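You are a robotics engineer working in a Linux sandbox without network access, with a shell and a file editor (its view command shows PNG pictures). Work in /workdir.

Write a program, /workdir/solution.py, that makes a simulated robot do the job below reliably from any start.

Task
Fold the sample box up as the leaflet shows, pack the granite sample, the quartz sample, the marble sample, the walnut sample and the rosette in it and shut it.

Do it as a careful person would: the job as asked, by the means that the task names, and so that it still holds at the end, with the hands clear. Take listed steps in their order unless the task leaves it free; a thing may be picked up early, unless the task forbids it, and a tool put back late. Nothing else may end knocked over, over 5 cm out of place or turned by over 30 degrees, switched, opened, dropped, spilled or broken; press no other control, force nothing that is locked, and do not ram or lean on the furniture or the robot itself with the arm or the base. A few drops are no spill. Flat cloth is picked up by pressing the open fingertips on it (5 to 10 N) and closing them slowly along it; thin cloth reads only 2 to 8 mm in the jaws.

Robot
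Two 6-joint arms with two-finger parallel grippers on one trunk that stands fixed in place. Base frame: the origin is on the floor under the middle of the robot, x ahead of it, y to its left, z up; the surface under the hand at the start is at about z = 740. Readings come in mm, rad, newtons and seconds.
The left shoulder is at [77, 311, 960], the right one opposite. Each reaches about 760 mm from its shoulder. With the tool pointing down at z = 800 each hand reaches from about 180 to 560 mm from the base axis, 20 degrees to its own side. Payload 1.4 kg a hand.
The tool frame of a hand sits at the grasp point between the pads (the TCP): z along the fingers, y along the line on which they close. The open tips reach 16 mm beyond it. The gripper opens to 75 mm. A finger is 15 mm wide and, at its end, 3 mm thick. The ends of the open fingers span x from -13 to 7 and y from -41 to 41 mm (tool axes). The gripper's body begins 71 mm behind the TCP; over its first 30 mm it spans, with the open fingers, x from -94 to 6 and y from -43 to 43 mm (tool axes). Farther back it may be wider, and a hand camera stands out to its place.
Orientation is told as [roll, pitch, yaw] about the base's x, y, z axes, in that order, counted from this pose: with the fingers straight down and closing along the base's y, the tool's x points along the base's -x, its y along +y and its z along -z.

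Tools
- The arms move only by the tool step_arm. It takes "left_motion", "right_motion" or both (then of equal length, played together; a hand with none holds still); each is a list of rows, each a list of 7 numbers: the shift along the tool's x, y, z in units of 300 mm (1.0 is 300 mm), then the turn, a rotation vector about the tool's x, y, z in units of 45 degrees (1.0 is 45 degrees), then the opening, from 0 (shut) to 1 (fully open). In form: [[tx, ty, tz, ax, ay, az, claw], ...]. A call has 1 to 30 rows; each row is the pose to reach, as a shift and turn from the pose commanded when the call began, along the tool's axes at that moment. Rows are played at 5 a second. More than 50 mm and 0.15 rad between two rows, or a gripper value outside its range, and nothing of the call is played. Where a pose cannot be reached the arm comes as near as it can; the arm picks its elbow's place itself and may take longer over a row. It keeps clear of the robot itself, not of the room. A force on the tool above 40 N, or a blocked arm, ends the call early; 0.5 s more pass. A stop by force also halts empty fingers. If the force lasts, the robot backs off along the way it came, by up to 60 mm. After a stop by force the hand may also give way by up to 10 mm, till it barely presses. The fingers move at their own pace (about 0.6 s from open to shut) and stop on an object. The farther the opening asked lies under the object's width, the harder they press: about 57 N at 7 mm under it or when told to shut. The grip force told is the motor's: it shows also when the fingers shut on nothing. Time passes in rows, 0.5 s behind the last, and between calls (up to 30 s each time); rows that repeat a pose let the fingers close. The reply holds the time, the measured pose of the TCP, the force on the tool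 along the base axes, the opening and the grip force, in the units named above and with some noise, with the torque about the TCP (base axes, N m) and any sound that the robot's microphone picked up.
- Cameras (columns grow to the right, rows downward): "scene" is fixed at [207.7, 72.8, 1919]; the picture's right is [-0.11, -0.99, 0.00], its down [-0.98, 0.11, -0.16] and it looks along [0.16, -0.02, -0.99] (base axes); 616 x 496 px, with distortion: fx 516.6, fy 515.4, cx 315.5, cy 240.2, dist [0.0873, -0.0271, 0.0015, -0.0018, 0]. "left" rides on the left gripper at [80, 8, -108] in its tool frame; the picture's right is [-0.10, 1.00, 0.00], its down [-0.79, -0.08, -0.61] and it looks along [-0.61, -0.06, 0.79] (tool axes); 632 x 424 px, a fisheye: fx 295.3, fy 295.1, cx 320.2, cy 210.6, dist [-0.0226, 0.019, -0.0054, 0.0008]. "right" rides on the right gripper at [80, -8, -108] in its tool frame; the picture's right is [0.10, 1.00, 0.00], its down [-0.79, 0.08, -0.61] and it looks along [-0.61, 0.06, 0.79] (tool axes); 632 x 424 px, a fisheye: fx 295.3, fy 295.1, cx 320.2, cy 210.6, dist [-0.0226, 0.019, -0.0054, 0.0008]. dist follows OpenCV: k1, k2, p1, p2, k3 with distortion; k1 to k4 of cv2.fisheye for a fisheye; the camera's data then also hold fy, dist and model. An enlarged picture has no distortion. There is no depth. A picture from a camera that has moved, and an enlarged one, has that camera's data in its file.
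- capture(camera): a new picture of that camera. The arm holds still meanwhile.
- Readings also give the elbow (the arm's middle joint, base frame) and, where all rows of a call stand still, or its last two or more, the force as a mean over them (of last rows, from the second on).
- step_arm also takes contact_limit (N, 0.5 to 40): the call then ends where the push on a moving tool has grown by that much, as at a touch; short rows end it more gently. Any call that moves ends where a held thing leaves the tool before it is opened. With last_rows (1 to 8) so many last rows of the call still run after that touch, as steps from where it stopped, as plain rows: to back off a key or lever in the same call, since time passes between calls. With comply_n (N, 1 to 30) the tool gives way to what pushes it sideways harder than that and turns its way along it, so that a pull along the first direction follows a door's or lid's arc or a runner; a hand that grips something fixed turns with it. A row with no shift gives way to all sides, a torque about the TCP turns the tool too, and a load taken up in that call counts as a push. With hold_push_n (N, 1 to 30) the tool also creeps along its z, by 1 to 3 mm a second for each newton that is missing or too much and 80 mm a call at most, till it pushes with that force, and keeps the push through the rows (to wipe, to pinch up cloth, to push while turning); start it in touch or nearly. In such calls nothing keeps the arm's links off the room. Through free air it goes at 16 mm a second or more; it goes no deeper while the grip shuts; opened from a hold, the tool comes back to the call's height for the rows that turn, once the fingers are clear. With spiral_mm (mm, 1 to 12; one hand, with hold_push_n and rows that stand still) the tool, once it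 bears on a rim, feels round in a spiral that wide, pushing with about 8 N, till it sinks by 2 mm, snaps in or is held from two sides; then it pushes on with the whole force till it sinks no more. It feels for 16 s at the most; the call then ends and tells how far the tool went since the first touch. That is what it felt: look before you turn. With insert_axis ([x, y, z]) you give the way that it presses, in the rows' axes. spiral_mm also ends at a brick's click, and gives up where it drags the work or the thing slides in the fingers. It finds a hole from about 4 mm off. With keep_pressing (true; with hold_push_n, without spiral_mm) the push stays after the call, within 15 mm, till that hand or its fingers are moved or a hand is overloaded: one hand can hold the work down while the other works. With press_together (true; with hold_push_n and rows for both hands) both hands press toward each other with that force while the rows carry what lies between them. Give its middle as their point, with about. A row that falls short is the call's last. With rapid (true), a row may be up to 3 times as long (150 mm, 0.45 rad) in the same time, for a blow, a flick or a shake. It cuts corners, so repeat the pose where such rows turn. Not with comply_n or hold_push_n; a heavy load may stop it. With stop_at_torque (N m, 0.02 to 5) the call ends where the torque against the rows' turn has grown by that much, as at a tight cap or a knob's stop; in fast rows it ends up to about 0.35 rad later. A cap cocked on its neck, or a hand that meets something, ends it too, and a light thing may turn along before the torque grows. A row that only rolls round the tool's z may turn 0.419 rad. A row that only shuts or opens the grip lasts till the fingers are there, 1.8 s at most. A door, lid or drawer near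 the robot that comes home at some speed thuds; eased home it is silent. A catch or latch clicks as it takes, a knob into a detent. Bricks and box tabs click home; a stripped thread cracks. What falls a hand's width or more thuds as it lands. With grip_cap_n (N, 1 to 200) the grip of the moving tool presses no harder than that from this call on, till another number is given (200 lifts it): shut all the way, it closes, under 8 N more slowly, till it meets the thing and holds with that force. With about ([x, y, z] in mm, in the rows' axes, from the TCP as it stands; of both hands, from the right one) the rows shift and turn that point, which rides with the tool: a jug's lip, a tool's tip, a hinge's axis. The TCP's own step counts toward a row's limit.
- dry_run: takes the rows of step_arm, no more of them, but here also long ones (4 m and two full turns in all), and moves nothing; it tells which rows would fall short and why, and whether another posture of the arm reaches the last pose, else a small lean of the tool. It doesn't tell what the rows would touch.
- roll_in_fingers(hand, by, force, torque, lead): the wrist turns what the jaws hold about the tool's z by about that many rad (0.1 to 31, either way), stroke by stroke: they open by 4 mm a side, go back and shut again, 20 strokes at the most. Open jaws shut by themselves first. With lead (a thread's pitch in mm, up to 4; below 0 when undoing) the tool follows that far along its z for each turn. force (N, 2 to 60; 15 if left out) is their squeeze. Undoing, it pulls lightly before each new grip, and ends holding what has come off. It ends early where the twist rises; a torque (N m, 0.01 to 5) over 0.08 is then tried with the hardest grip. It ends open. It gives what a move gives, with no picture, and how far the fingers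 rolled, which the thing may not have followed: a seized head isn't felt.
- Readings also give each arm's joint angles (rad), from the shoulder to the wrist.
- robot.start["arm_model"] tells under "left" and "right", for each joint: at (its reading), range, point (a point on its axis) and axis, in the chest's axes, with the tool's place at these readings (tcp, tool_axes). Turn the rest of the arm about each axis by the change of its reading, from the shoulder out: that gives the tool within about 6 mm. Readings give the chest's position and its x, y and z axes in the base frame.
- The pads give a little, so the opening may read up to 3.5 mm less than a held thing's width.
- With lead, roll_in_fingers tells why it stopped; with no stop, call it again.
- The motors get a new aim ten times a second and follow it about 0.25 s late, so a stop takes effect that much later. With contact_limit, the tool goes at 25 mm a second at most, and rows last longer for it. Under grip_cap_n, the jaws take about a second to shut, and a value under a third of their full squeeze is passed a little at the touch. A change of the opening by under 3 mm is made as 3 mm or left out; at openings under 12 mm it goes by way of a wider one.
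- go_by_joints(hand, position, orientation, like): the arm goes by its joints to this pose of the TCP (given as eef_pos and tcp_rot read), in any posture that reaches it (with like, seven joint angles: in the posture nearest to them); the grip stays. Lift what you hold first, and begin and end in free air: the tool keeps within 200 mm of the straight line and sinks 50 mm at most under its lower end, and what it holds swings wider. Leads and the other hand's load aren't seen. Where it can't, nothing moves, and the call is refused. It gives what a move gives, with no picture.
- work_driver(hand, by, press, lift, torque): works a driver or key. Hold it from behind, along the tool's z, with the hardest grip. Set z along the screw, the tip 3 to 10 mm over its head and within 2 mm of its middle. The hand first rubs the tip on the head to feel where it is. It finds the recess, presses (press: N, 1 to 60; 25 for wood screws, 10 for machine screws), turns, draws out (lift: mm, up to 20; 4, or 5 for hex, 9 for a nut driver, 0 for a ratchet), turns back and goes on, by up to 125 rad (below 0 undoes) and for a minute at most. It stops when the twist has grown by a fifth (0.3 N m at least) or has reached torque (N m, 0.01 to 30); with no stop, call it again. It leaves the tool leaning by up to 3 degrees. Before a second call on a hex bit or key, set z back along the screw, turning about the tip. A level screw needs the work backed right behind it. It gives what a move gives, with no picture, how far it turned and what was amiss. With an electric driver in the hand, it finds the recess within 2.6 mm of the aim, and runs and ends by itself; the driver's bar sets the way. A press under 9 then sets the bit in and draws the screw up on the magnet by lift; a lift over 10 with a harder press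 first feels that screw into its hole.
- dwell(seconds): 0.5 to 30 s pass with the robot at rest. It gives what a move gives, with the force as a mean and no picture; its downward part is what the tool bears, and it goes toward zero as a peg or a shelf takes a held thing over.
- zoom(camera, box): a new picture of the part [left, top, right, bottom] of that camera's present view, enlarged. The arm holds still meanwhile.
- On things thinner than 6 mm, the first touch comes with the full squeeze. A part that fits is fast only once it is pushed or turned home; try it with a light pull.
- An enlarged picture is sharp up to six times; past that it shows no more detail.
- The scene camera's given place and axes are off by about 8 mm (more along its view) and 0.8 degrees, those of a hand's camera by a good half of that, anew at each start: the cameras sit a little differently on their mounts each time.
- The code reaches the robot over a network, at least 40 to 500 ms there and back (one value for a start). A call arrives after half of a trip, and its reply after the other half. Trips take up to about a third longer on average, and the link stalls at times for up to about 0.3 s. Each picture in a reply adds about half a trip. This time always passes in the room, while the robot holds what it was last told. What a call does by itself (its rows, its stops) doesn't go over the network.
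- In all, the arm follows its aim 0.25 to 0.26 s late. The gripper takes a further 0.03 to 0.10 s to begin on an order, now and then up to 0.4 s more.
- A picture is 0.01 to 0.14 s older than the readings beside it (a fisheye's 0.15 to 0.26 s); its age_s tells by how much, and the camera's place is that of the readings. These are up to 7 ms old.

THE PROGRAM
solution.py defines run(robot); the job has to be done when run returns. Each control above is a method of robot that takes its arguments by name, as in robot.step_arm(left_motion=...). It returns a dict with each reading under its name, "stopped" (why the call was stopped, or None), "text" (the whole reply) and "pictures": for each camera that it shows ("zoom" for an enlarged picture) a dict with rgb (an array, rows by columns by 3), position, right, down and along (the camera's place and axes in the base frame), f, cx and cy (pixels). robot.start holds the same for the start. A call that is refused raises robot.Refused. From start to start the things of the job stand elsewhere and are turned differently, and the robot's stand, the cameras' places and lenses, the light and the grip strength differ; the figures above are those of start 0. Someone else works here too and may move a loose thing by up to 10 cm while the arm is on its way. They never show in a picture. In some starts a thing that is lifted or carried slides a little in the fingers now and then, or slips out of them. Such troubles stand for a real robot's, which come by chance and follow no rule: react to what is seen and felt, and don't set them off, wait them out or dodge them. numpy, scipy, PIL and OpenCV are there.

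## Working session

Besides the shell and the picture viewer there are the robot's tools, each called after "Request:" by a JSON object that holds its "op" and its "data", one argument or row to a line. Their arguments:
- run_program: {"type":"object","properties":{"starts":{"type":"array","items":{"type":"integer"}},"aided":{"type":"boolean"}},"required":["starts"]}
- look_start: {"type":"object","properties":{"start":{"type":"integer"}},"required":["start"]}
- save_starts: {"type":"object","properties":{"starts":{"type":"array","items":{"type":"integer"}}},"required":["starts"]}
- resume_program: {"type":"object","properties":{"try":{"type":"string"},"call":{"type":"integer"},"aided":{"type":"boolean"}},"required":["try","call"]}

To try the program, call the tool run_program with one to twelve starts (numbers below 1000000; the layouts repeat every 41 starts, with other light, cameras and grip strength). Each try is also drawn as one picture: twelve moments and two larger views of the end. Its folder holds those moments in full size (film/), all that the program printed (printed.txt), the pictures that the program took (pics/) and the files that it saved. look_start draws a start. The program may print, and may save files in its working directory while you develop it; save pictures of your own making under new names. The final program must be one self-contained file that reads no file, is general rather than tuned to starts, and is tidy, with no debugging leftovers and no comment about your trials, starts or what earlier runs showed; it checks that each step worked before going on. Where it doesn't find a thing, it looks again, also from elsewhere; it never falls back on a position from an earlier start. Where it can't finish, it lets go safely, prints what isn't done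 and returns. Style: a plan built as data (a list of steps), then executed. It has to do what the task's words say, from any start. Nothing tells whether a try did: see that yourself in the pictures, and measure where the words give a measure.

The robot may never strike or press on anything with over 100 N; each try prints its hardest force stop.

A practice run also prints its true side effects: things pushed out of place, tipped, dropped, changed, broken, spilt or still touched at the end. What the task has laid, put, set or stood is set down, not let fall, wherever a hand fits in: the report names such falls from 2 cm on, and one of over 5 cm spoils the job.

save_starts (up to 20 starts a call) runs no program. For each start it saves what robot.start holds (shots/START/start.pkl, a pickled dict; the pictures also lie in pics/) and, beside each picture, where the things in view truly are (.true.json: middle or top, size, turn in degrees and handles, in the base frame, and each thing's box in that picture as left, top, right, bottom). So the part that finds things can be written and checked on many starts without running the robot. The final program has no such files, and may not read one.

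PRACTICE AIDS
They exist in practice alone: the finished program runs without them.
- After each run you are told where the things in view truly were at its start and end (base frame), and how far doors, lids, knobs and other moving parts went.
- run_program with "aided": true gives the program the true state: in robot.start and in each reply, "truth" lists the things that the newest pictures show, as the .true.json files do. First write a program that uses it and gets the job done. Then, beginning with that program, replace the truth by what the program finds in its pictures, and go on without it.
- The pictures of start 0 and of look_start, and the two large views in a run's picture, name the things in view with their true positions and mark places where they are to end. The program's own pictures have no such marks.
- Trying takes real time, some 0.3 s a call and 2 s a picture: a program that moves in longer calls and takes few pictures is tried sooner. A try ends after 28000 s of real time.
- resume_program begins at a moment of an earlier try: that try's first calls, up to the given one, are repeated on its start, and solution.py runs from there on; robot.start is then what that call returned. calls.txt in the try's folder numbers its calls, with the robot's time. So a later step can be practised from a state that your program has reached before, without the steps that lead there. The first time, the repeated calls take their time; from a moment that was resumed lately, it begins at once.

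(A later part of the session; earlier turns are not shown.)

```bash
cd /workdir && cat src/f_room.py; cat src/c_box.py
```

```text
# -------------------------------------------------------------------- room
# Room is counted in mm; a degree that a joint has left counts as two.

HAND_BALLS = np.array([(-44, 0, -105, 48), (85, 0, -120, 26), (40, 0, -112, 26), (-15, 0, -35, 24), (-62, 0, -52, 32),
                       (-85, 52, -70, 22), (-85, -52, -70, 22), (-5, 48, -62, 22), (-5, -48, -62, 22)], float)
BALL_RADII = np.r_[HAND_BALLS[:, 3], 44, 46, 53, 40, 45, 68]
CHEST = vec(-60, -410, 845), vec(172, 410, 918)
LEAFLET = vec(0, -210, -150), vec(297, 210, 0)    # in its own frame: x up the board, z out of its face
SAMPLE_RADIUS = 40.0
TIGHT, ROOMY = 3.0, 25.0
HOME = vec(400, -30, 225)                         # where both hands reach the box best: x, y, yaw


def balls(hand, q):
    """The middles of balls that cover the hand and the forearm."""
    points, axes = joint_axes(hand, q)
    elbow, wrist, knuckle = (points[..., i, :] for i in (2, 3, 4))
    links = [knuckle - 56 * axes[..., 4, :], knuckle, wrist + (knuckle - wrist) / 6] + [wrist + k * (elbow - wrist) for k in (0.33, 0.6, 0.9)]
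    return np.concatenate([tool_at(hand, q).spread(HAND_BALLS[:, :3]), np.stack(links, -2)], -2)


def outside(points, low, high):
    d = np.maximum(low - points, points - high)
    return norm(np.maximum(d, 0)) + np.minimum(d.max(-1), 0)


def through(eye, points, low, high):
    """Whether the lines of sight to these points pass through a block."""
    ray = points - eye + 1e-6
    a, b = (low - eye) / ray, (high - eye) / ray
    first, last = np.minimum(a, b).max(-1), np.maximum(a, b).min(-1)
    return (first < last) & (first < 1) & (last > 0)


def apart(a, b):
    """The gap between two arms' balls."""
    return (norm(a[..., :, None, :] - b[..., None, :, :]) - BALL_RADII[:, None] - BALL_RADII).min((-1, -2))


def off_hand(points, gap, solid=False):
    """How far points, given in the tool's frame, lie from the hand; if `solid`, also from the space between its fingers."""
    x, y, z = points[..., 0], np.abs(points[..., 1]), points[..., 2]
    flare, thick = np.interp(z, (-52, -35, 16), (-98, -57, -6)), np.interp(z, (-55, -12, 16), (25, 8, 3))
    finger = np.max([x - 6, 0.7 * (flare - x), z - 16, -71 - z, gap / 2 - y - 99 * solid, y - gap / 2 - thick], 0)
    wrist = np.maximum(np.hypot(x + 44, y) - 40, np.abs(z + 160) - 60)
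    return np.min([finger, wrist, outside(points, vec(-94, -43, -101), vec(6, 43, -71)),
                   outside(points, vec(0, -32, -130), vec(102, 32, -92))], 0)


class Choice:
    """The kinds of one stroke, with the room that each has among the panels at these sets of angles."""

    def __init__(self, strokes, *states):
        self.strokes, self.first = strokes, strokes[0]
        keys = [s.keys() for s in strokes]
        self.poses = Pose.stack([Pose.stack([k.pose for k in way]) for way in keys])
        self.pushes = np.array([[k.wrench(k.pose) for k in way] for way in keys]).reshape(len(keys), -1, 2, 3)
        self.gaps = np.array([[k.gap or 0.0 for k in way] for way in keys])
        self.cost = np.array([s.cost for s in strokes])
        card = {}
        for touches in {s.touches for s in strokes}:
            points = np.concatenate([np.zeros((0, 3))] + [card_points(angles, touches) for angles in states])
            card[touches] = np.r_[points[points[:, 2] > 6], [(0, 0, -999)]]
        camera = self.poses.spread(np.array([(102, y, -92) for y in (-32, 32)]))[..., 2].min((1, 2))
        self.clear = np.minimum(2 * camera - 10, [10 + 3 * off_hand(self.poses[i].inv().spread(card[s.touches]), self.gaps[i, :, None]).min()
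                                                  for i, s in enumerate(strokes)])


class Act:
    """A stroke of one hand and what the other hand does meanwhile."""

    def __init__(self, angles, main, *helping):
        moved = {**angles, **main[0].moves}
        self.choices = [Choice(main, angles)] + [Choice(strokes, angles, moved) for strokes in helping]


class Cast:
    """A hand for an act, and which kind of each of its strokes to take."""

    def __init__(self, score=-99.0, room=-99.0, hand=None, picks=()):
        self.score, self.room, self.hand, self.picks = score, room, hand, picks


class Scene:
    """What is known of the table and the things on it."""

    def __init__(self, arms):
        self.arms = arms
        self.corners = self.edge = self.leaflet = self.box = None    # the table's corners, and its near edge
        self.angles = dict.fromkeys(PANELS, 0.0)
        self.samples, self.packed = {}, {}    # poses on the table, and in the frame of the box
        self.slips = 0                        # how often in a row a rim has slipped from the fingers

    def off_furniture(self, points):
        return np.minimum(outside(points, *CHEST), outside(self.leaflet.inv() @ points, *LEAFLET) if self.leaflet else 999)

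    def behind_leaflet(self, eye, points):
        board = self.leaflet.inv()
        return through(board @ eye, board @ points, LEAFLET[0] * (1, 1, 0) - 8, LEAFLET[1] + 8)

    def off_samples(self, points, without=()):
        """The level distance from the samples on the table, for points that are low enough to meet them."""
        gaps = [norm(points[..., :2] - place.p[:2]) - SAMPLE_RADIUS for name, place in self.samples.items() if name not in without]
        return np.where(points[..., 2] < TABLE_Z + 35, np.min(gaps + [np.full(points.shape[:-1], 999.0)], 0), 999.0)

    def box_room(self, boxes):
        points = boxes.spread(card_points(self.angles)[::3])
        return np.minimum(np.min([self.off_furniture(points), self.off_samples(points), points[..., 0] - 125], (0, -1)),
                          -outside(boxes.p[..., :2], *self.corners) - 45)

    def aims(self, hand, poses, pushes):
        """The joint angles that are commanded for the tool to exert these wrenches at these poses."""
        q = joints_for(hand, poses)
        return q - self.arms[hand].offset + GIVE * joint_torques(hand, q, pushes.reshape(q.shape))

    def swept(self, choice, hand, box, picks):
        """The arm's balls at each key, both where it is and where it aims."""
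        poses = box @ choice.poses[picks]
        return balls(hand, np.stack([joints_for(hand, poses), self.aims(hand, poses, choice.pushes[picks] @ box.R.T)], -2))

    def arm_room(self, hand, q):
        return np.minimum(2 * joint_room(q - self.arms[hand].offset), (self.off_furniture(balls(hand, q)) - BALL_RADII).min(-1))

    def room(self, choice, hand, frames, on_box=True):
        """The room of each kind of a stroke (rows) in each of the frames (columns)."""
        room = np.full((len(choice.strokes), len(frames.p)), -50.0)
        for i in np.flatnonzero(choice.clear > 0) if hand in choice.first.hands else ():
            poses = frames[:, None] @ choice.poses[i]
            q = joints_for(hand, poses)
            room[i] = 2 * joint_room(q).min(1)
            near = room[i] > 0
            if not near.any():
                continue
            poses, q = poses[near], q[near]
            loaded = self.aims(hand, poses, choice.pushes[i] @ np.swapaxes(frames.R[near, None], -1, -2))
            rooms = [self.arm_room(hand, q), 2 * joint_room(loaded) + 6, choice.strokes[i].firmness(hand, poses, self.slips)]
            if on_box:
                rooms += [np.where(poses.p[..., 2] < TABLE_Z + 30, poses.p[..., 0] - self.edge - choice.gaps[i] / 2, 99),
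                          self.off_samples(poses.p) - choice.gaps[i] / 2 + 15]
            room[i, near] = np.minimum(np.min(rooms, (0, 2)), choice.clear[i])
        return np.minimum(room, ROOMY)

    def promise(self, act, boxes):
        """The best score that the act's main stroke has with the box at each of these poses."""
        main = act.choices[0]
        return np.max([np.where(r > TIGHT, r - main.cost[:, None], -50) for r in (self.room(main, h, boxes) for h in HANDS)], (0, 1))

    def cast(self, act, box, on_box=True):
        best, main = Cast(), act.choices[0]
        for hand in HANDS:
            other, room = OTHER[hand], self.room(main, hand, box[None], on_box)[:, 0]
            order = [i for i in np.argsort(main.cost - room)[:8] if room[i] > 0]
            helping = []
            for choice in act.choices[1:] if order else ():
                own = self.room(choice, other, box[None])[:, 0]
                able = np.flatnonzero(own >= min(own.max(), 0.1))
                helping.append((able, own[able], choice.cost[able], self.swept(choice, other, box, able)))
            for i in order:
                body, picks, least, cost = self.swept(main, hand, box, i), [i], room[i], main.cost[i]
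                for (able, own, costs, others), keys in zip(helping, main.first.beside) if least - cost > best.score else ():
                    own = np.minimum(np.minimum(own, least), apart(others[:, :, None], body[keys]).min((1, 2, 3)) - 4)
                    j = np.argmax(np.where(own > TIGHT, own - costs / 2, own - 50))
                    picks, least, cost = picks + [able[j]], own[j], cost + costs[j] / 2
                score = least - cost - 30 * (least < TIGHT)
                if score > best.score and len(picks) == len(act.choices):
                    best = Cast(score, least, hand, picks)
        return best

    def sample_room(self, name, points):
        """How far a sample at these points would lie from everything else."""
        card = self.box @ card_points(self.angles)
        card = norm(points[..., None, :2] - card[card[:, 2] < TABLE_Z + 60, :2]).min(-1) - 15
        return np.min([self.off_samples(points, (name,)), self.off_furniture(points + 20 * UP), card, -outside(points[..., :2], *self.corners)], 0) - SAMPLE_RADIUS

    def whereabouts(self):
        return {**self.samples, **{name: self.box @ place for name, place in self.packed.items()}}

    def sample_rooms(self, name, strokes, hand):
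        """The room that each of these strokes has on a sample."""
        choice, places = Choice(strokes), self.whereabouts()
        room = self.room(choice, hand, places[name][None], False)[:, 0]
        things = np.concatenate([self.box @ card_points(self.angles, ["floor"])] + [p @ sample_points(n) for n, p in places.items() if n != name])
        for i in np.flatnonzero(room > 0):
            room[i] = min(room[i], 3 * off_hand((places[name] @ choice.poses[i]).inv().spread(things), choice.gaps[i, :, None], True).min())
        return room

    def stowed(self, name):
        """Whether a sample lies in the box, out of the way of the wings and the flap."""
        return name in self.packed and outside((self.packed[name] @ sample_points(name))[:, :2], *HOLD).max() < 1

    def place_for(self, name):
        """The spot in the box nearest to a sample's own place that leaves room round it; on another sample if there is none."""
        half, others = vec(*SAMPLES[name][:2]) / 2, {n: p for n, p in self.packed.items() if n != name}
        spots = np.array(list(product(range(-64, 65, 2), range(-44, 45, 2))), float)
        room = -outside(spots, HOLD[0] + half, HOLD[1] - half) + 2
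        reach = half + 5 * (np.array(["x", "y"]) == PLACES[name][2])
        for other, place in others.items():
            room = np.minimum(room, outside((place @ sample_points(other))[:, :2] - spots[:, None], -reach, reach).min(1))
        if room.max() < 1:
            lowest = min(others.values(), key=lambda place: place.p[2] + norm(place.p[:2]) / 20)
            return Pose((*np.clip(lowest.p[:2], HOLD[0] + half + 4, HOLD[1] - half - 4), lowest.p[2] + 20))
        merit = np.minimum(room, 7) - 99 * (room < 1) - norm(spots - PLACES[name][:2]) / 4
        return Pose((*spots[merit.argmax()], CARD))

    def grips(self, name):
        """The best way to take a sample and to set it down in the box, or None."""
        takes, puts = Take.kinds(name), Put.kinds(name, self.place_for(name))
        rooms = zip(takes, self.sample_rooms(name, takes, "left")), zip(puts, self.room(Choice(puts, self.angles), "left", self.box[None])[:, 0])
        pairs = [(min(a, 15) + min(b, 15) - take.cost, take, put) for (take, a), (put, b) in product(*rooms)
                 if take.tilt == put.tilt and a > TIGHT and b > 0]
        return max(pairs, key=lambda pair: pair[0])[1:] if pairs else None

    def berth(self, name, boxes):
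        """How far the box keeps from a sample on the table at each of these poses."""
        return norm(boxes.spread(card_points(self.angles)[::3])[..., :2] - self.samples[name].p[:2]).min(-1) - SAMPLE_RADIUS

    def sliding(self, name, least_y):
        """The hand and the slide that bring a sample nearest to where it is handy and beyond `least_y`, or None."""
        def awkward(p):
            reach = norm((p - SHOULDER["left"])[..., :2])
            return np.maximum(np.abs(reach - 370) - 80, 0) + np.maximum(310 - p[..., 0], 0) + np.maximum(least_y - p[..., 1], 0)

        place, slides = self.samples[name], Slide.kinds(name)
        ways = place.p + np.array([place.R @ s.way * s.length for s in slides])[:, None] * np.linspace(0.2, 1, 5)[:, None]
        free = self.sample_room(name, ways).min(1) > min(0, self.sample_room(name, place.p) - 1)
        gain = awkward(place.p) - awkward(ways[:, -1]) - [s.cost for s in slides]
        able = np.flatnonzero(free & (gain > 0))
        options = [(gain[i] + min(room, 15), hand, slides[i]) for hand in HANDS if len(able)
                   for i, room in zip(able, self.sample_rooms(name, [slides[i] for i in able], hand)) if room > TIGHT]
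        return max(options, key=lambda option: option[0])[1:] if options else None

    def handles(self):
        """The grips for carrying; a side that is set upright would press the back wall down with its ear."""
        raised = self.angles["back wall"] > 12
        grips = [s for side in SIDES for s in Pinch.kinds(side + " side", self.angles, (0, 80) if raised else (78, 92)) if s.rest > 45]
        for grip in grips:
            grip.cost += 5 * raised * (grip.angle - grip.rest)
        return grips

    def carrying(self, handles, act, wishes, berths):
        """How to carry the box to where the act, and if it can be the wished ones, have room, and the samples that
        are named in `berths` have so much round them: [(hand, handle, poses)]."""
        here = vec(*self.box.p[:2], self.box.yaw())
        cells = np.stack(np.meshgrid(30.0 * np.arange(-11, 12), 35.0 * np.arange(-12, 13), 15.0 * np.arange(24), indexing="ij"), -1) + here
        boxes, start = on_table(*np.moveaxis(cells, -1, 0)), (11, 12, 0)
        free = (np.abs(cells[..., 0] - 420) < 200) & (np.abs(cells[..., 1] + 50) < 330)
        free[[0, -1]] = free[:, [0, -1]] = False
        free[free] = self.box_room(boxes[free]) > min(12, self.box_room(self.box) - 1)
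        free[start] = True
        handles = Choice(handles, self.angles)
        room = np.zeros((1 + 2 * len(handles.strokes), *free.shape), np.float32)
        room[0, free] = ROOMY
        room[1:, free] = np.concatenate([self.room(handles, h, boxes[free]) for h in HANDS])
        able = room > 1
        node = np.full(able.shape, -1)
        node[able] = np.arange(able.sum())
        held = able.copy()
        held[0] = False
        links = [(np.broadcast_to(node[0], able.shape)[held], node[held], 4 + np.r_[0, handles.cost, handles.cost][np.nonzero(held)[0]] / 8)]
        for step in list(product((-1, 0, 1), repeat=3))[:13]:
            beside = np.roll(node, step, (1, 2, 3))
            both = held & (beside >= 0) & (handles.first.turns or step[2] == 0)
            links.append((node[both], beside[both], np.full(both.sum(), 0.25 * norm(step))))
        a, b, length = (np.concatenate(column) for column in zip(*links))
        tight = np.maximum(9 - room[able], 0) / 8
        graph = csr_matrix((length + tight[a] + tight[b], (a, b)), (able.sum(),) * 2)
        effort, before = csgraph.dijkstra(graph, False, node[0][start], return_predecessors=True)
        ends = np.flatnonzero(np.isfinite(effort[:free.sum()]))
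        places, away = boxes[free][ends], cells[free][ends] - HOME
        bonus = np.minimum(self.box_room(places), 35) / 6 - effort[ends] - norm(away[:, :2]) / 80 - np.abs(wrap(away[:, 2])) / 30
        bonus += sum(np.minimum(self.berth(name, places) - least, 0) for name, least in berths.items())
        bonus += np.minimum((room[1:, free] > 8).sum(0), 12)[ends] / 4
        acts, weights = [act] + wishes, [1.0] + [0.7 ** k / 2 for k in range(len(wishes))]
        promise = [self.promise(a, places) for a in acts]
        bound = bonus + promise[0] + sum(w * np.maximum(p, -5) for w, p in zip(weights[1:], promise[1:]))
        best, end = -np.inf, None
        for k in np.argsort(-bound)[:250]:
            if bound[k] <= best or promise[0][k] < -40:
                break
            total = bound[k]
            for a, w, p in zip(acts, weights, promise):
                if total > best and len(a.choices) > 1 and p[k] > -40:
                    cast, floor = self.cast(a, places[k]), -np.inf if a is act else -5
                    total += w * (max(cast.score if cast.room > TIGHT else -np.inf, floor) - max(p[k], floor))
            if total > best:
                best, end = total, ends[k]
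        if end is None:
            return None
        path, spots = [], np.argwhere(able)
        while end >= 0:
            path, end = [spots[end]] + path, before[end]
        count = len(handles.strokes)
        return [(HANDS[(layer - 1) // count], handles.strokes[(layer - 1) % count], [boxes[tuple(s[1:])] for s in run])
                for layer, run in groupby(path, lambda s: s[0]) if layer]


# ----------------------------------------------------------------- the box
# Box frame: origin on the table under the middle of the floor, y toward the lid, z up.

CARD = 3.0
HALF_OUTLINE = [
    (36.5, -188.6), (37.7, -191.5), (68.9, -191.5), (70.7, -188.6), (90.7, -188.6), (94.2, -133.8), (97.6, -133.6),
    (97.4, -79.3), (100.2, -79.3), (100.2, -138), (135.8, -138), (145.8, -118), (146, -79.2), (147.8, -79.2),
    (147.8, 79.2), (146, 79.2), (145.8, 118), (135.8, 138), (100.2, 138), (100.2, 79.2), (97.2, 79.2), (97, 134),
    (93, 134), (92.9, 140), (100.8, 141.7), (110.7, 148.4), (119, 157.9), (127.9, 171.5), (135.3, 187.5),
    (135.3, 263.7), (93.2, 279.7), (93, 287), (87.7, 287), (75.7, 330)]


def mirrored(half):
    return np.array(half + [(-x, y) for x, y in half[::-1]], float)


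OUTLINE = mirrored(HALF_OUTLINE)
SLOTS = [np.array([(s * 34.7, -77.4), (s * 34.7, -72.5), (s * 71.9, -72.5), (s * 71.9, -77.4)])[::s] for s in (1, -1)]


def edge_points(polygons, step=5.0, shortest=8.0):
    """Points along the sides of anticlockwise polygons, with their outward normals."""
    points, normals = [], []
    for polygon in polygons:
        for a, b in zip(polygon, np.roll(polygon, -1, 0)):
            length = np.linalg.norm(b - a)
            if length >= shortest:
                n = max(1, int((length - 4) / step))
                d = (b - a) / length
                points.append(a + np.outer(2 + (np.arange(n) + 0.5) / n * (length - 4), d))
                normals.append(np.tile([d[1], -d[0]], (n, 1)))
    return np.concatenate(points), np.concatenate(normals)


class Panel:
    """A panel as it lies in the flat blank: its parent, a point of its crease, the way out from there, its corners."""

    def __init__(self, parent, crease, out, corners, spread=45.0, width=None):
        self.parent, self.crease, self.out = parent, vec(*crease, CARD / 2), vec(*out, 0)
        self.axis = np.cross(self.out, UP)
        corners = np.array(corners, float)
        area = (corners[:, 0] * np.roll(corners[:, 1], -1) - corners[:, 1] * np.roll(corners[:, 0], -1)).sum()
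        self.corners = corners if area > 0 else corners[::-1]
        self.width = np.median(np.sort((self.corners - crease) @ out)[-2:]) if width is None else width
        self.grips = (-spread, 0, spread)
        low, high = corners.min(0) + 8, corners.max(0) - 4
        inside = [p for p in np.mgrid[low[0]:high[0]:16, low[1]:high[1]:16].reshape(2, -1).T
                  if cv2.pointPolygonTest(np.float32(corners), tuple(p), False) > 0]
        flat = np.array([*self.corners, *edge_points([self.corners], 12)[0], *inside])
        self.points = np.c_[flat, np.full(len(flat), CARD / 2)]

    def frame(self, along=0.0):
        """On the table under the crease: x outward, y along the crease."""
        return Pose(self.crease * (1, 1, 0) - along * self.axis, np.c_[self.out, -self.axis, UP])


PANELS = {
    "floor": Panel(None, (0, 0), (0, 1), mirrored([(96.5, -81.6), (96.5, 81.6)])),
    "front wall": Panel("floor", (0, -81.6), (0, -1), mirrored([(97.5, -132.6), (97.5, -81.6)])),
    "wall top": Panel("front wall", (0, -132.6), (0, -1), mirrored([(93.8, -139.5), (94.2, -132.6)])),
    "inner wall": Panel("wall top", (0, -139.5), (0, -1), mirrored(HALF_OUTLINE[:5] + [(93.8, -139.5)]), 15, 49.1),
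    "back wall": Panel("floor", (0, 81.6), (0, 1), mirrored([(97.1, 81.6), (97.1, 132.6)])),
    "lid": Panel("back wall", (0, 132.6), (0, 1), mirrored([(93, 132.6), (93, 285.7)])),
    "lid flap": Panel("lid", (0, 285.7), (0, 1), mirrored([(88, 285.7), (75.7, 330)]), 30)}
SIDES = {"right": 1, "left": -1}
for side, s in SIDES.items():
    PANELS[side + " side"] = Panel("floor", (s * 96.5, 0), (s, 0), [(s * x, y) for x, y in (
        (96.5, -78), (147.8, -78), (147.8, 78), (96.5, 78))])
    for end, e in (("front", -1), ("back", 1)):
        PANELS[f"{side} {end} ear"] = Panel(side + " side", (s * 123, e * 78), (0, e), [(s * x, e * y) for x, y in (
            (100.2, 78), (100.2, 138), (135.8, 138), (145.8, 118), (146, 78))])
    PANELS[side + " lid wing"] = Panel("lid", (s * 92.4, 225), (s, 0), [(s * x, y) for x, y in (
        [(92.4, 140)] + HALF_OUTLINE[24:30] + [(92.4, 280)])], 20)


def fold(angles):
    """Where each panel's flat coordinates get to with the creases at these angles (numbers or arrays)."""
    poses = {}
    for name, panel in PANELS.items():
        R = about(panel.axis, angles.get(name, 0.0))
        turn = Pose(panel.crease - R @ panel.crease, R)
        poses[name] = poses[panel.parent] @ turn if panel.parent else turn
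    return poses


def card_points(angles, without=()):
    poses = fold(angles)
    return np.concatenate([poses[name] @ panel.points for name, panel in PANELS.items() if name not in without])


# Each sample's length, width and height, and its place in the box: x, y and the axis along which the fingers close.
SAMPLES = {"granite sample": (50, 50, 20), "quartz sample": (50, 50, 20), "marble sample": (50, 50, 20),
           "walnut sample": (70, 45, 19), "rosette": (56, 56, 20)}
PLACES = {"granite sample": (-58, 34, "y"), "quartz sample": (58, 34, "y"), "marble sample": (0, 34, "y"),
          "walnut sample": (-40, -30, "y"), "rosette": (42, -30, "x")}    # x, y and the way the fingers close
HOLD = vec(-89, -67), vec(89, 72)                                         # the floor that wings and flap leave free
LATCHED = {"front wall": 89.5, "wall top": 79.0, "inner wall": 100.0, "right side": 89.0, "left side": 89.0,
           "right front ear": 90.0, "left front ear": 90.0}               # the angles that the tabs keep


def latched(angles):
    """Only the tabs keep the front wall and the sides upright."""
    return angles["front wall"] > 80 and min(angles["right side"], angles["left side"]) > 83


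def sample_points(name):
    """Points round the top of a sample, in its own frame."""
    length, width, height = SAMPLES[name]
    return np.array([(x * length / 2, y * width / 2, height) for x, y in product(np.linspace(-1, 1, 5), repeat=2)])
```

```bash
cd /workdir && cat src/dev.py; cat src/b_arm.py; cat sm.sh lg.sh mv.sh dt.sh; cat exp/e57.py exp/e59.py
```

```text
# ---- development helpers
import pickle, os, time, traceback
np.set_printoptions(precision=1, suppress=True, linewidth=200)
SHORT = {'right side': 'RS', 'left side': 'LS', 'right front ear': 'RFE', 'left front ear': 'LFE', 'right back ear': 'RBE', 'left back ear': 'LBE',
         'front wall': 'FW', 'wall top': 'WT', 'inner wall': 'IW', 'back wall': 'BW', 'lid': 'LID', 'lid flap': 'FLAP', 'right lid wing': 'RW', 'left lid wing': 'LW'}
def log(*a):
    with open('log.txt', 'a') as f: print(*a, file=f)
def truth_line(reply):
    return ' '.join('%s=%.0f' % (SHORT[t['name'][11:]], t['now']) for t in reply.get('truth', []) if t['name'][11:] in SHORT and abs(t['now']) > 1.5)
class Counter:
    def __init__(self, robot, n=0):
        self._r, self.n, self.start, self.Refused, self.last = robot, n, robot.start, robot.Refused, robot.start
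    def __getattr__(self, name):
        def call(**kw):
            try:
                r = getattr(self._r, name)(**kw)
            finally:
                self.n += 1
            self.last = r
            odd = [l for l in r["text"].split("\n") if not l.startswith("stopped") and name in ('step_arm', 'go_by_joints', 'dwell') and not l.startswith(('time_s', 'left_', 'right_', 'chest ')) and 'joints allow a turn' not in l and 'stops so far' not in l]
            if odd or r['stopped']: log('    <%d %s %s %d rows: %s | %s>' % (self.n, name, [k[0] for k in kw if 'motion' in k], len(kw.get('left_motion') or kw.get('right_motion') or ()), str(r["stopped"])[:60], " / ".join(odd)[:70]))
            return r
        return call
class _P(pickle.Pickler):
    def persistent_id(self, o):
        if isinstance(o, Counter): return 'robot'
        if isinstance(o, BoxShape): return 'shape'
        if (isinstance(o, type) or callable(o)) and globals().get(getattr(o, '__name__', '')) is o and getattr(o, '__module__', '') == __name__: return o.__name__
def save_state(job, note='', *things):
    robot = job.body.robot; coming, job.coming = job.coming, []
    for v in job.lenses.values(): v.rgb = np.zeros(v.rgb.shape[:2] + (0,))
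    _P(open('state_%d.pkl' % robot.n, 'wb')).dump((job,) + things); job.coming = coming
    log('[%d t=%.0f cpu=%.0f] %s' % (robot.n, robot.last.get('time_s', -1), time.process_time(), note))
def load_state(robot, run, call):
    robot = Counter(robot, call)
    class U(pickle.Unpickler):
        def persistent_load(self, i): return robot if i == 'robot' else None if i == 'shape' else globals()[i]
    out = U(open('/workdir/runs/%s/state_%d.pkl' % (run, call), 'rb')).load(); out[0].shape = BoxShape(out[0].scene)
    return out if len(out) > 1 else out[0]
def true_box(truth):
    T = {t['name']: t for t in truth}
    if 'sample box' not in T: return None
    return on_table(*T['sample box']['centre'][:2], T['sample box']['yaw'])
class DevJob(Job):
    fix, detail = None, False
    def look(self, hand):
        s = super().look(hand); r = self.body.robot.last; self.truth = r.get('truth', []); self.shot = self.body.robot.n; sc = self.scene
        _P(open('look_%03d.pkl' % self.shot, 'wb')).dump(dict(picture={k: v for k, v in r['pictures'][hand].items() if k != 'rgb'}, hand=hand, truth=self.truth, scene=sc, doubt=self.doubt, fix=self.fix))
        return s
    def off(self):
        B = true_box(self.truth)
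        if B is None or self.fix is None: return ''
        d = (self.fix @ B).inv() @ self.scene.box
        return 'err %.0f,%.0f/%.1f' % (*d.p[:2], d.yaw())
    def survey(self):
        super().survey(); B = true_box(self.body.robot.start.get('truth') or self.truth); sc = self.scene
        self.fix = B and sc.box @ B.inv()
        log('survey box', sc.box.p, '%.0f' % sc.box.yaw(), 'fix', B and sc.box.p - B.p, 'leaflet', sc.leaflet.p, '%.0f' % sc.leaflet.yaw(), 'table', *sc.corners, [a.offset for a in self.arms.values()])
    def hunt(self, sights=()):
        super().hunt(sights); log('  #%d hunt' % self.shot, *['%s %s' % (n[:3], state_of(p)[:3].round()) for n, p in self.scene.samples.items()])
    def inspect(self, hand, *outcomes, alone=True):
        expected = outcomes[0] if outcomes else ()
        try:
            out = super().inspect(hand, *outcomes, alone=alone)
        except Trouble:
            log('  #%d LOST' % self.shot, truth_line(self.body.robot.last)); raise
        T = {t['name'][11:]: t['now'] for t in self.truth if 'now' in t}; A = self.scene.angles
        log('  #%d inspect x%d box %s %s' % (self.shot, len(out), state_of(self.scene.box)[:3].round(), self.off()),
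            *['%s=%.0f%s' % (SHORT[n], A[n], '(%.0f%s)' % (T[n], '!' * int(abs(T[n] - A[n]) > 5)) if n in T else '') for n in JOINTED if n in expected or abs(T.get(n, A[n]) - A[n]) > 5 or (not T and abs(A[n]) > 1)])
        return out
    def glance(self, sight):
        box = self.scene.box; ok = super().glance(sight); d = box.inv() @ self.scene.box
        log('  #%d glance %s %s moved %.0f,%.0f/%.1f %s' % (self.shot, sight.arm.name[0], 'ok' if ok else 'FAILED', *d.p[:2], d.yaw(), self.off()))
        return ok
    def spot(self, sights, name, place, *a):
        out = super().spot(sights, name, place, *a); T = {t['name']: t for t in self.truth}
        log('  #%d spot %s' % (self.shot, name[:3]), out and (out.p - place.p)[:2], out and name in T and self.fix and 'err %s' % (out.p - self.fix @ vec(*T[name]['centre']))[:2], T.get(name, {}).get('centre'))
        return out
    def grip_as_seen(self, sight, name, put):
        before = put.grip; super().grip_as_seen(sight, name, put); log('  held', name[:3], 'w %.1f' % sight.arm.width, put.grip.p - before.p, np.degrees(log_rot(put.grip.R @ before.R.T)))
    def carry(self, hand, pick, boxes):
        log('  carry', hand[0], type(pick).__name__, '%.0f' % getattr(pick, 'angle', 0), state_of(boxes[0])[:3].round(), '->', state_of(boxes[-1])[:3].round()); return super().carry(hand, pick, boxes)
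    def slide(self, name, *a):
        out = super().slide(name, *a); log('  slide', name, a, out); return out
    def begin(self, step):
        detail, self.detail = self.detail, False; hand, strokes = super().begin(step); self.detail = detail
        log('  begin', hand[0], *['%s(%s)' % (type(s).__name__, ','.join('%s=%.0f' % (k[:4], v) for k, v in vars(s).items() if isinstance(v, (int, float)) and k not in ('cost', 'lead'))) for s in strokes[:2]])
        return hand, strokes
    def play(self, hand, way, box=None, cap=200):
        stop = super().play(hand, way, box, cap); a, F = self.arms[hand], self.scene.box
        with open('moves.txt', 'a') as f:
            print(self.body.robot.n, hand[0], 'tip', F.inv() @ (a.pose @ TIP), 'goal', F.inv() @ (a.goal @ TIP), 'F', F.R.T @ a.force, 'w %.1f/%.0f g %.0f' % (a.width, a.gap, a.grip), stop or '', file=f)
        if self.detail and len(way) + (way[-1].pose is not None) > 1: self.note(hand)
        return stop
    def note(self, hand, text='', w=230):
        r = self.body.robot.zoom(camera=hand, box=[320 - w, 424 - w * 1.34 - 60, 320 + w, 424 - 60]); log('    #%d %s %s: %s' % (self.body.robot.n, hand[0], text, truth_line(r)))
    def take_on(self, step):
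        i = 29 - len(self.coming)
        save_state(self, 'step %d %s%s' % (i, step.title, ' (try %d)' % (self.tried + 1) if self.tried else ''))
        self.detail = isinstance(step, self.detailed)
        try: super().take_on(step)
        except Exception as e:
            log('  FAULT %r' % e, '' if isinstance(e, Trouble) else traceback.format_exc()[-900:]); raise
        finally: self.detail = False
    def let_go(self):
        log('  let go'); super().let_go()
DevJob.detailed = (ShutStep,)
def dev_run(job, first=None):
    try:
        if first is None: work(job)
        else: print([s.title for s in execute(job, make_plan(side_order(job.scene))[first:])]); job.park()
    except Exception as e:
        log('CRASH', traceback.format_exc()[-1200:]); print('crash', repr(e)[:80])
    save_state(job, 'END')


# ------------------------------------------------------------------ motion

FRICTION_LAG = vec(0.17, 0.36, 0.23, 0.17, 0.23, 0.17)    # degrees that a joint trails its aim
GIVE = np.degrees(1 / vec(80, 80, 80, 10, 10, 10))        # degrees per N m that a joint yields
SAG = vec(0, 0.035, 0.04, 0.35, 0.1, 0)                   # the same for what the readings don't show
LONGEST_LAG, LAG_PER_NEWTON = 42.0, 4.0                   # mm; an arm that trails its aim by more counts as blocked,
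WIDEST_LAG = 8.4                                          # and so does one whose big joints trail by more degrees
OPEN = 75.0
TIP = vec(0, 0, 16)
NO_PUSH = np.zeros(6)


def camera_pose(picture):
    R = np.c_[picture["right"], picture["down"], picture["along"]]
    return Pose(picture["position"], Rotation.from_matrix(R).as_matrix())


class Arm:
    """One arm. Poses are true ones: the readings corrected by the calibration."""

    def __init__(self, name, start):
        self.name = name
        self.offset = np.zeros(6)
        self.read(start)
        self.mount_told = self.told.inv() @ camera_pose(start["pictures"][name])
        self.mount = self.mount_told
        self.gap, self.in_doubt = OPEN, False
        self.aim_at_reading()

    def read(self, reply):
        n = self.name
        self.told = Pose(reply[n + "_eef_pos"], Rotation.from_euler("xyz", reply[n + "_tcp_rot"]).as_matrix() @ TOOL_DOWN)
        self.q = joints_for(n, self.told)
        self.width, self.grip = reply[n + "_gripper_width"], reply[n + "_grip_force"]
        self.force = np.array(reply[n + "_wrist_force"])

    def aim_at_reading(self):
        self.aim, self.q_goal, self.lead, self.push = self.told, self.q, np.zeros(6), NO_PUSH

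    def recover_aim(self):
        """At rest in free air: where the arm is well off its goal after a stop, so is the commanded pose."""
        off = tool_at(self.name, self.q_goal).inv() @ self.told
        if norm(off.p) > 3.5 or norm(log_rot(off.R)) > 0.025:
            self.aim = self.aim @ off
        self.in_doubt = False

    def bend(self, q):
        return self.offset + SAG * weight_torques(self.name, q)

    def pose_at(self, q):
        return tool_at(self.name, q + self.bend(q))

    @property
    def pose(self):
        return self.pose_at(self.q)

    @property
    def goal(self):
        return self.pose_at(self.q_goal)

    def solve(self, goal):
        """The joint readings at which the tool truly has this pose."""
        q = joints_for(self.name, goal)
        return q - self.bend(q)

    def next_aim(self, goal, push):
        """The pose to command so that the tool gets to `goal` and exerts the wrench `push`."""
        q = self.solve(goal)
        self.lead = np.clip(self.lead + 3 * (q - self.q_goal), -FRICTION_LAG, FRICTION_LAG)
        self.q_goal, self.push = q, push
        give = GIVE * joint_torques(self.name, q, push)
        excess = norm(tool_at(self.name, q + give).p - tool_at(self.name, q).p) - LAG_PER_NEWTON * norm(push[:3])
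        q = q + self.lead + give / max(1, excess / LONGEST_LAG, np.abs(give[:3]).max() / WIDEST_LAG)
        return tool_at(self.name, np.clip(q, LOWEST + 0.2, HIGHEST - 0.2))


class To:
    """A waypoint: pose, opening (mm) and loads; what is left out stays as it was.

    A load is a force (N) that the tool is to exert and the point of the tool where it does so."""

    def __init__(self, pose=None, gap=None, loads=None, speed=150.0, rows=1):
        self.pose, self.gap, self.loads, self.speed, self.rows = pose, gap, loads, speed, rows

    def placed(self, frame):
        return To(self.pose and frame @ self.pose, self.gap,
                  self.loads and [(frame.R @ force, point) for force, point in self.loads], self.speed, self.rows)

    def wrench(self, pose):
        return sum((np.r_[force, np.cross(pose.R @ point, force)] for force, point in self.loads), NO_PUSH)


class Body:
    """Both arms and the cameras."""

    def __init__(self, robot):
        self.robot = robot
        self.arms = {h: Arm(h, robot.start) for h in HANDS}
        self.heard = ""

    def take(self, reply):
        self.heard += str(reply.get("heard") or "")
        for arm in self.arms.values():
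            arm.read(reply)
        return reply

    def wait(self, seconds):
        self.take(self.robot.dwell(seconds=seconds))

    @staticmethod
    def rows_of(arm, way):
        pose, gap, push, rows = arm.goal, arm.gap, arm.push, []
        for to in way:
            end = to.pose or pose
            end_gap = gap if to.gap is None else float(np.clip(to.gap, 0, OPEN))
            end_push = push if to.loads is None else to.wrench(end)
            travel, turn = norm(end.p - pose.p), norm(log_rot(end.R @ pose.R.T))
            loading = norm(end_push[:3]) - norm(push[:3])
            n = int(np.ceil(max(to.rows, travel / (to.speed / 5), turn / (to.speed / 1500), loading / 3, -loading / 8) - 1e-6))
            for t in np.arange(1, n + 1) / n:
                rows.append((pose.towards(end, t), gap + t * (end_gap - gap), push + t * (end_push - push)))
            pose, gap, push = end, end_gap, end_push
        return rows

    def move(self, ways, frame=None, **options):
        """Plays waypoints, {hand: [waypoint, ...]}, given in `frame`; returns why it was stopped, or None."""
        rows = {h: self.rows_of(self.arms[h], [to.placed(frame) if frame else to for to in way]) for h, way in ways.items()}
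        longest = vec(47, 0.14) * (3 if options.get("rapid") else 1)
        aims = [{h: (self.arms[h].aim, self.arms[h].gap) for h in rows}]
        for i in range(max(len(r) for r in rows.values())):
            last, new = aims[-1], {}
            for h, r in rows.items():
                pose, gap, push = r[min(i, len(r) - 1)]
                new[h] = (self.arms[h].next_aim(pose, push), gap)
            steps = [last[h][0].inv() @ new[h][0] for h in rows]
            n = int(max((vec(norm(d.p), norm(log_rot(d.R))) / longest).max() for d in steps)) + 1
            aims += [{h: (last[h][0].towards(new[h][0], k / n), new[h][1]) for h in rows} for k in range(1, n + 1)]
        for first in range(1, len(aims), 30):
            motion = {}
            for h in rows:
                arm = self.arms[h]
                origin, motion[h + "_motion"] = arm.aim.inv(), []
                for arm.aim, arm.gap in (row[h] for row in aims[first:first + 30]):
                    d = origin @ arm.aim
                    motion[h + "_motion"].append([*(d.p / 300), *(log_rot(d.R) / (np.pi / 4)), arm.gap / OPEN])
            reply = self.take(self.robot.step_arm(**motion, **options))
            for h in rows:
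                self.arms[h].in_doubt |= any("out of reach" in key for key in reply)
            if reply["stopped"]:
                for arm in self.arms.values():
                    arm.in_doubt = True
                    arm.aim_at_reading()
                return reply["stopped"]
        return None

    def swing(self, hand, stops, gap=None):
        """Waypoints that take the arm by its joints through the joint angles `stops`."""
        arm, way = self.arms[hand], []
        q = arm.q_goal
        for end in np.clip(stops, LOWEST + 1, HIGHEST - 1):
            poses = tool_at(hand, q + np.outer(np.linspace(0, 1, 9), end - q))
            turn = sum(norm(log_rot(b @ a.T)) for a, b in zip(poses.R, poses.R[1:]))
            n = int(np.ceil(max(norm(np.diff(poses.p, axis=0)).sum() / 70, turn / 0.26)))
            way += [To(arm.pose_at(q + (end - q) * k / n), gap, [], speed=1000) for k in range(1, n + 1)]
            q = end
        return way
#!/bin/bash
# sm.sh RUN : retries, faults and the end of each start
for d in runs/$1_start*; do echo "${d#runs/}: $(grep -o 'step [0-9]* .*(try [0-9]*)' $d/log.txt | awk '{n[$2]++} END {for (k in n) printf "%s:+%d ", k, n[k]}' | tr ' ' '\n' | sort -n | tr '\n' ' ') carries $(grep -c ' carry ' $d/log.txt) stops $(grep -c 'stopped in' $d/log.txt) lost $(grep -c LOST $d/log.txt) | $(grep inspect $d/log.txt | tail -1 | sed 's/.*err//' | cut -c1-70)"; done
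#!/bin/bash
# lg.sh RUN FROMSTEP [N]
sed -n "/\] step $2 /,\$p" runs/$1/log.txt | grep -v 'glance . ok' | sed 's/inspect/I/; s/ sample//g; s/ t=-1//; s/  */ /g' | cut -c1-190 | head -${3:-60}
#!/bin/bash
awk -v a=$2 -v b=$3 '$1>=a && $1<=b' runs/$1/moves.txt | sed 's/  */ /g; s/\[ /[/g; s/\.[0-9]*\([] ]\)/\1/g' | cut -c1-130
#!/bin/bash
# dt.sh RUN A B keys : moves with the truth notes that follow them
python3 - "$@" <<'P'
import sys, re
run, a, b = sys.argv[1], int(sys.argv[2]), int(sys.argv[3]); keys = sys.argv[4].split(',') if len(sys.argv) > 4 else None
T = {}
for l in open('/workdir/runs/%s/log.txt' % run):
    m = re.match(r'\s+#(\d+) [lr] .*?: (.*)', l)
    if m: T[int(m[1]) - 1] = ' '.join(w for w in m[2].split() if not keys or w.split('=')[0] in keys)
for l in open('/workdir/runs/%s/moves.txt' % run):
    n = int(l.split()[0])
    if a <= n <= b:
        l = re.sub(r'-?\d+\.\d*', lambda m: '%d' % round(float(m[0])), l.strip()); l = re.sub(r' +', ' ', l).replace('[ ', '[').replace(' ]', ']').replace(' tip', '').replace(' goal ', '>').replace(' w 0/0', '')
        print(re.sub(r' g \d+', '', l)[:90], '|', T.get(n, ''))
P
def run(robot):
    dev_run(DevJob(Counter(robot)))
def run(robot):
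    k = int(open('/workdir/tmp/k').read()); open('/workdir/tmp/k', 'w').write(str(k + 1))
    job = load_state(robot, '102_start46', 110); plan = make_plan(['right', 'left']); step = plan[2]; job.coming = plan[3:]
    back, squeeze, pin, n = [(0, 17, 24, 6), (8, 17, 24, 6), (14, 14, 24, 6)][k]
    hand, (flip,) = job.begin(step); a = job.arms[hand]
    flip.pin[0] -= back; flip.span += back; flip.PIN = pin
    def show(t):
        r = robot.zoom(camera=hand, box=[320 - 130, 150, 320 + 130, 324]); F = job.scene.box.inv() @ a.pose
        print(t, 'tips', job.tip(hand, job.scene.box, 1), job.tip(hand, job.scene.box, -1), 'w %.1f g %.0f F' % (a.width, a.grip), job.scene.box.R.T @ a.force, truth_line(r))
    job.play(hand, flip.land()); job.play(hand, [To(gap=0)], cap=squeeze); show('grip'); flip.gripped(a.width)
    for i in range(1, n + 1):
        job.play(hand, flip.roll((i - 1) * 34 / n, i * 34 / n)[1:], cap=squeeze + i % 2); show('%.0f' % (i * 34 / n))
    job.play(hand, flip.leave()); show('left')
```

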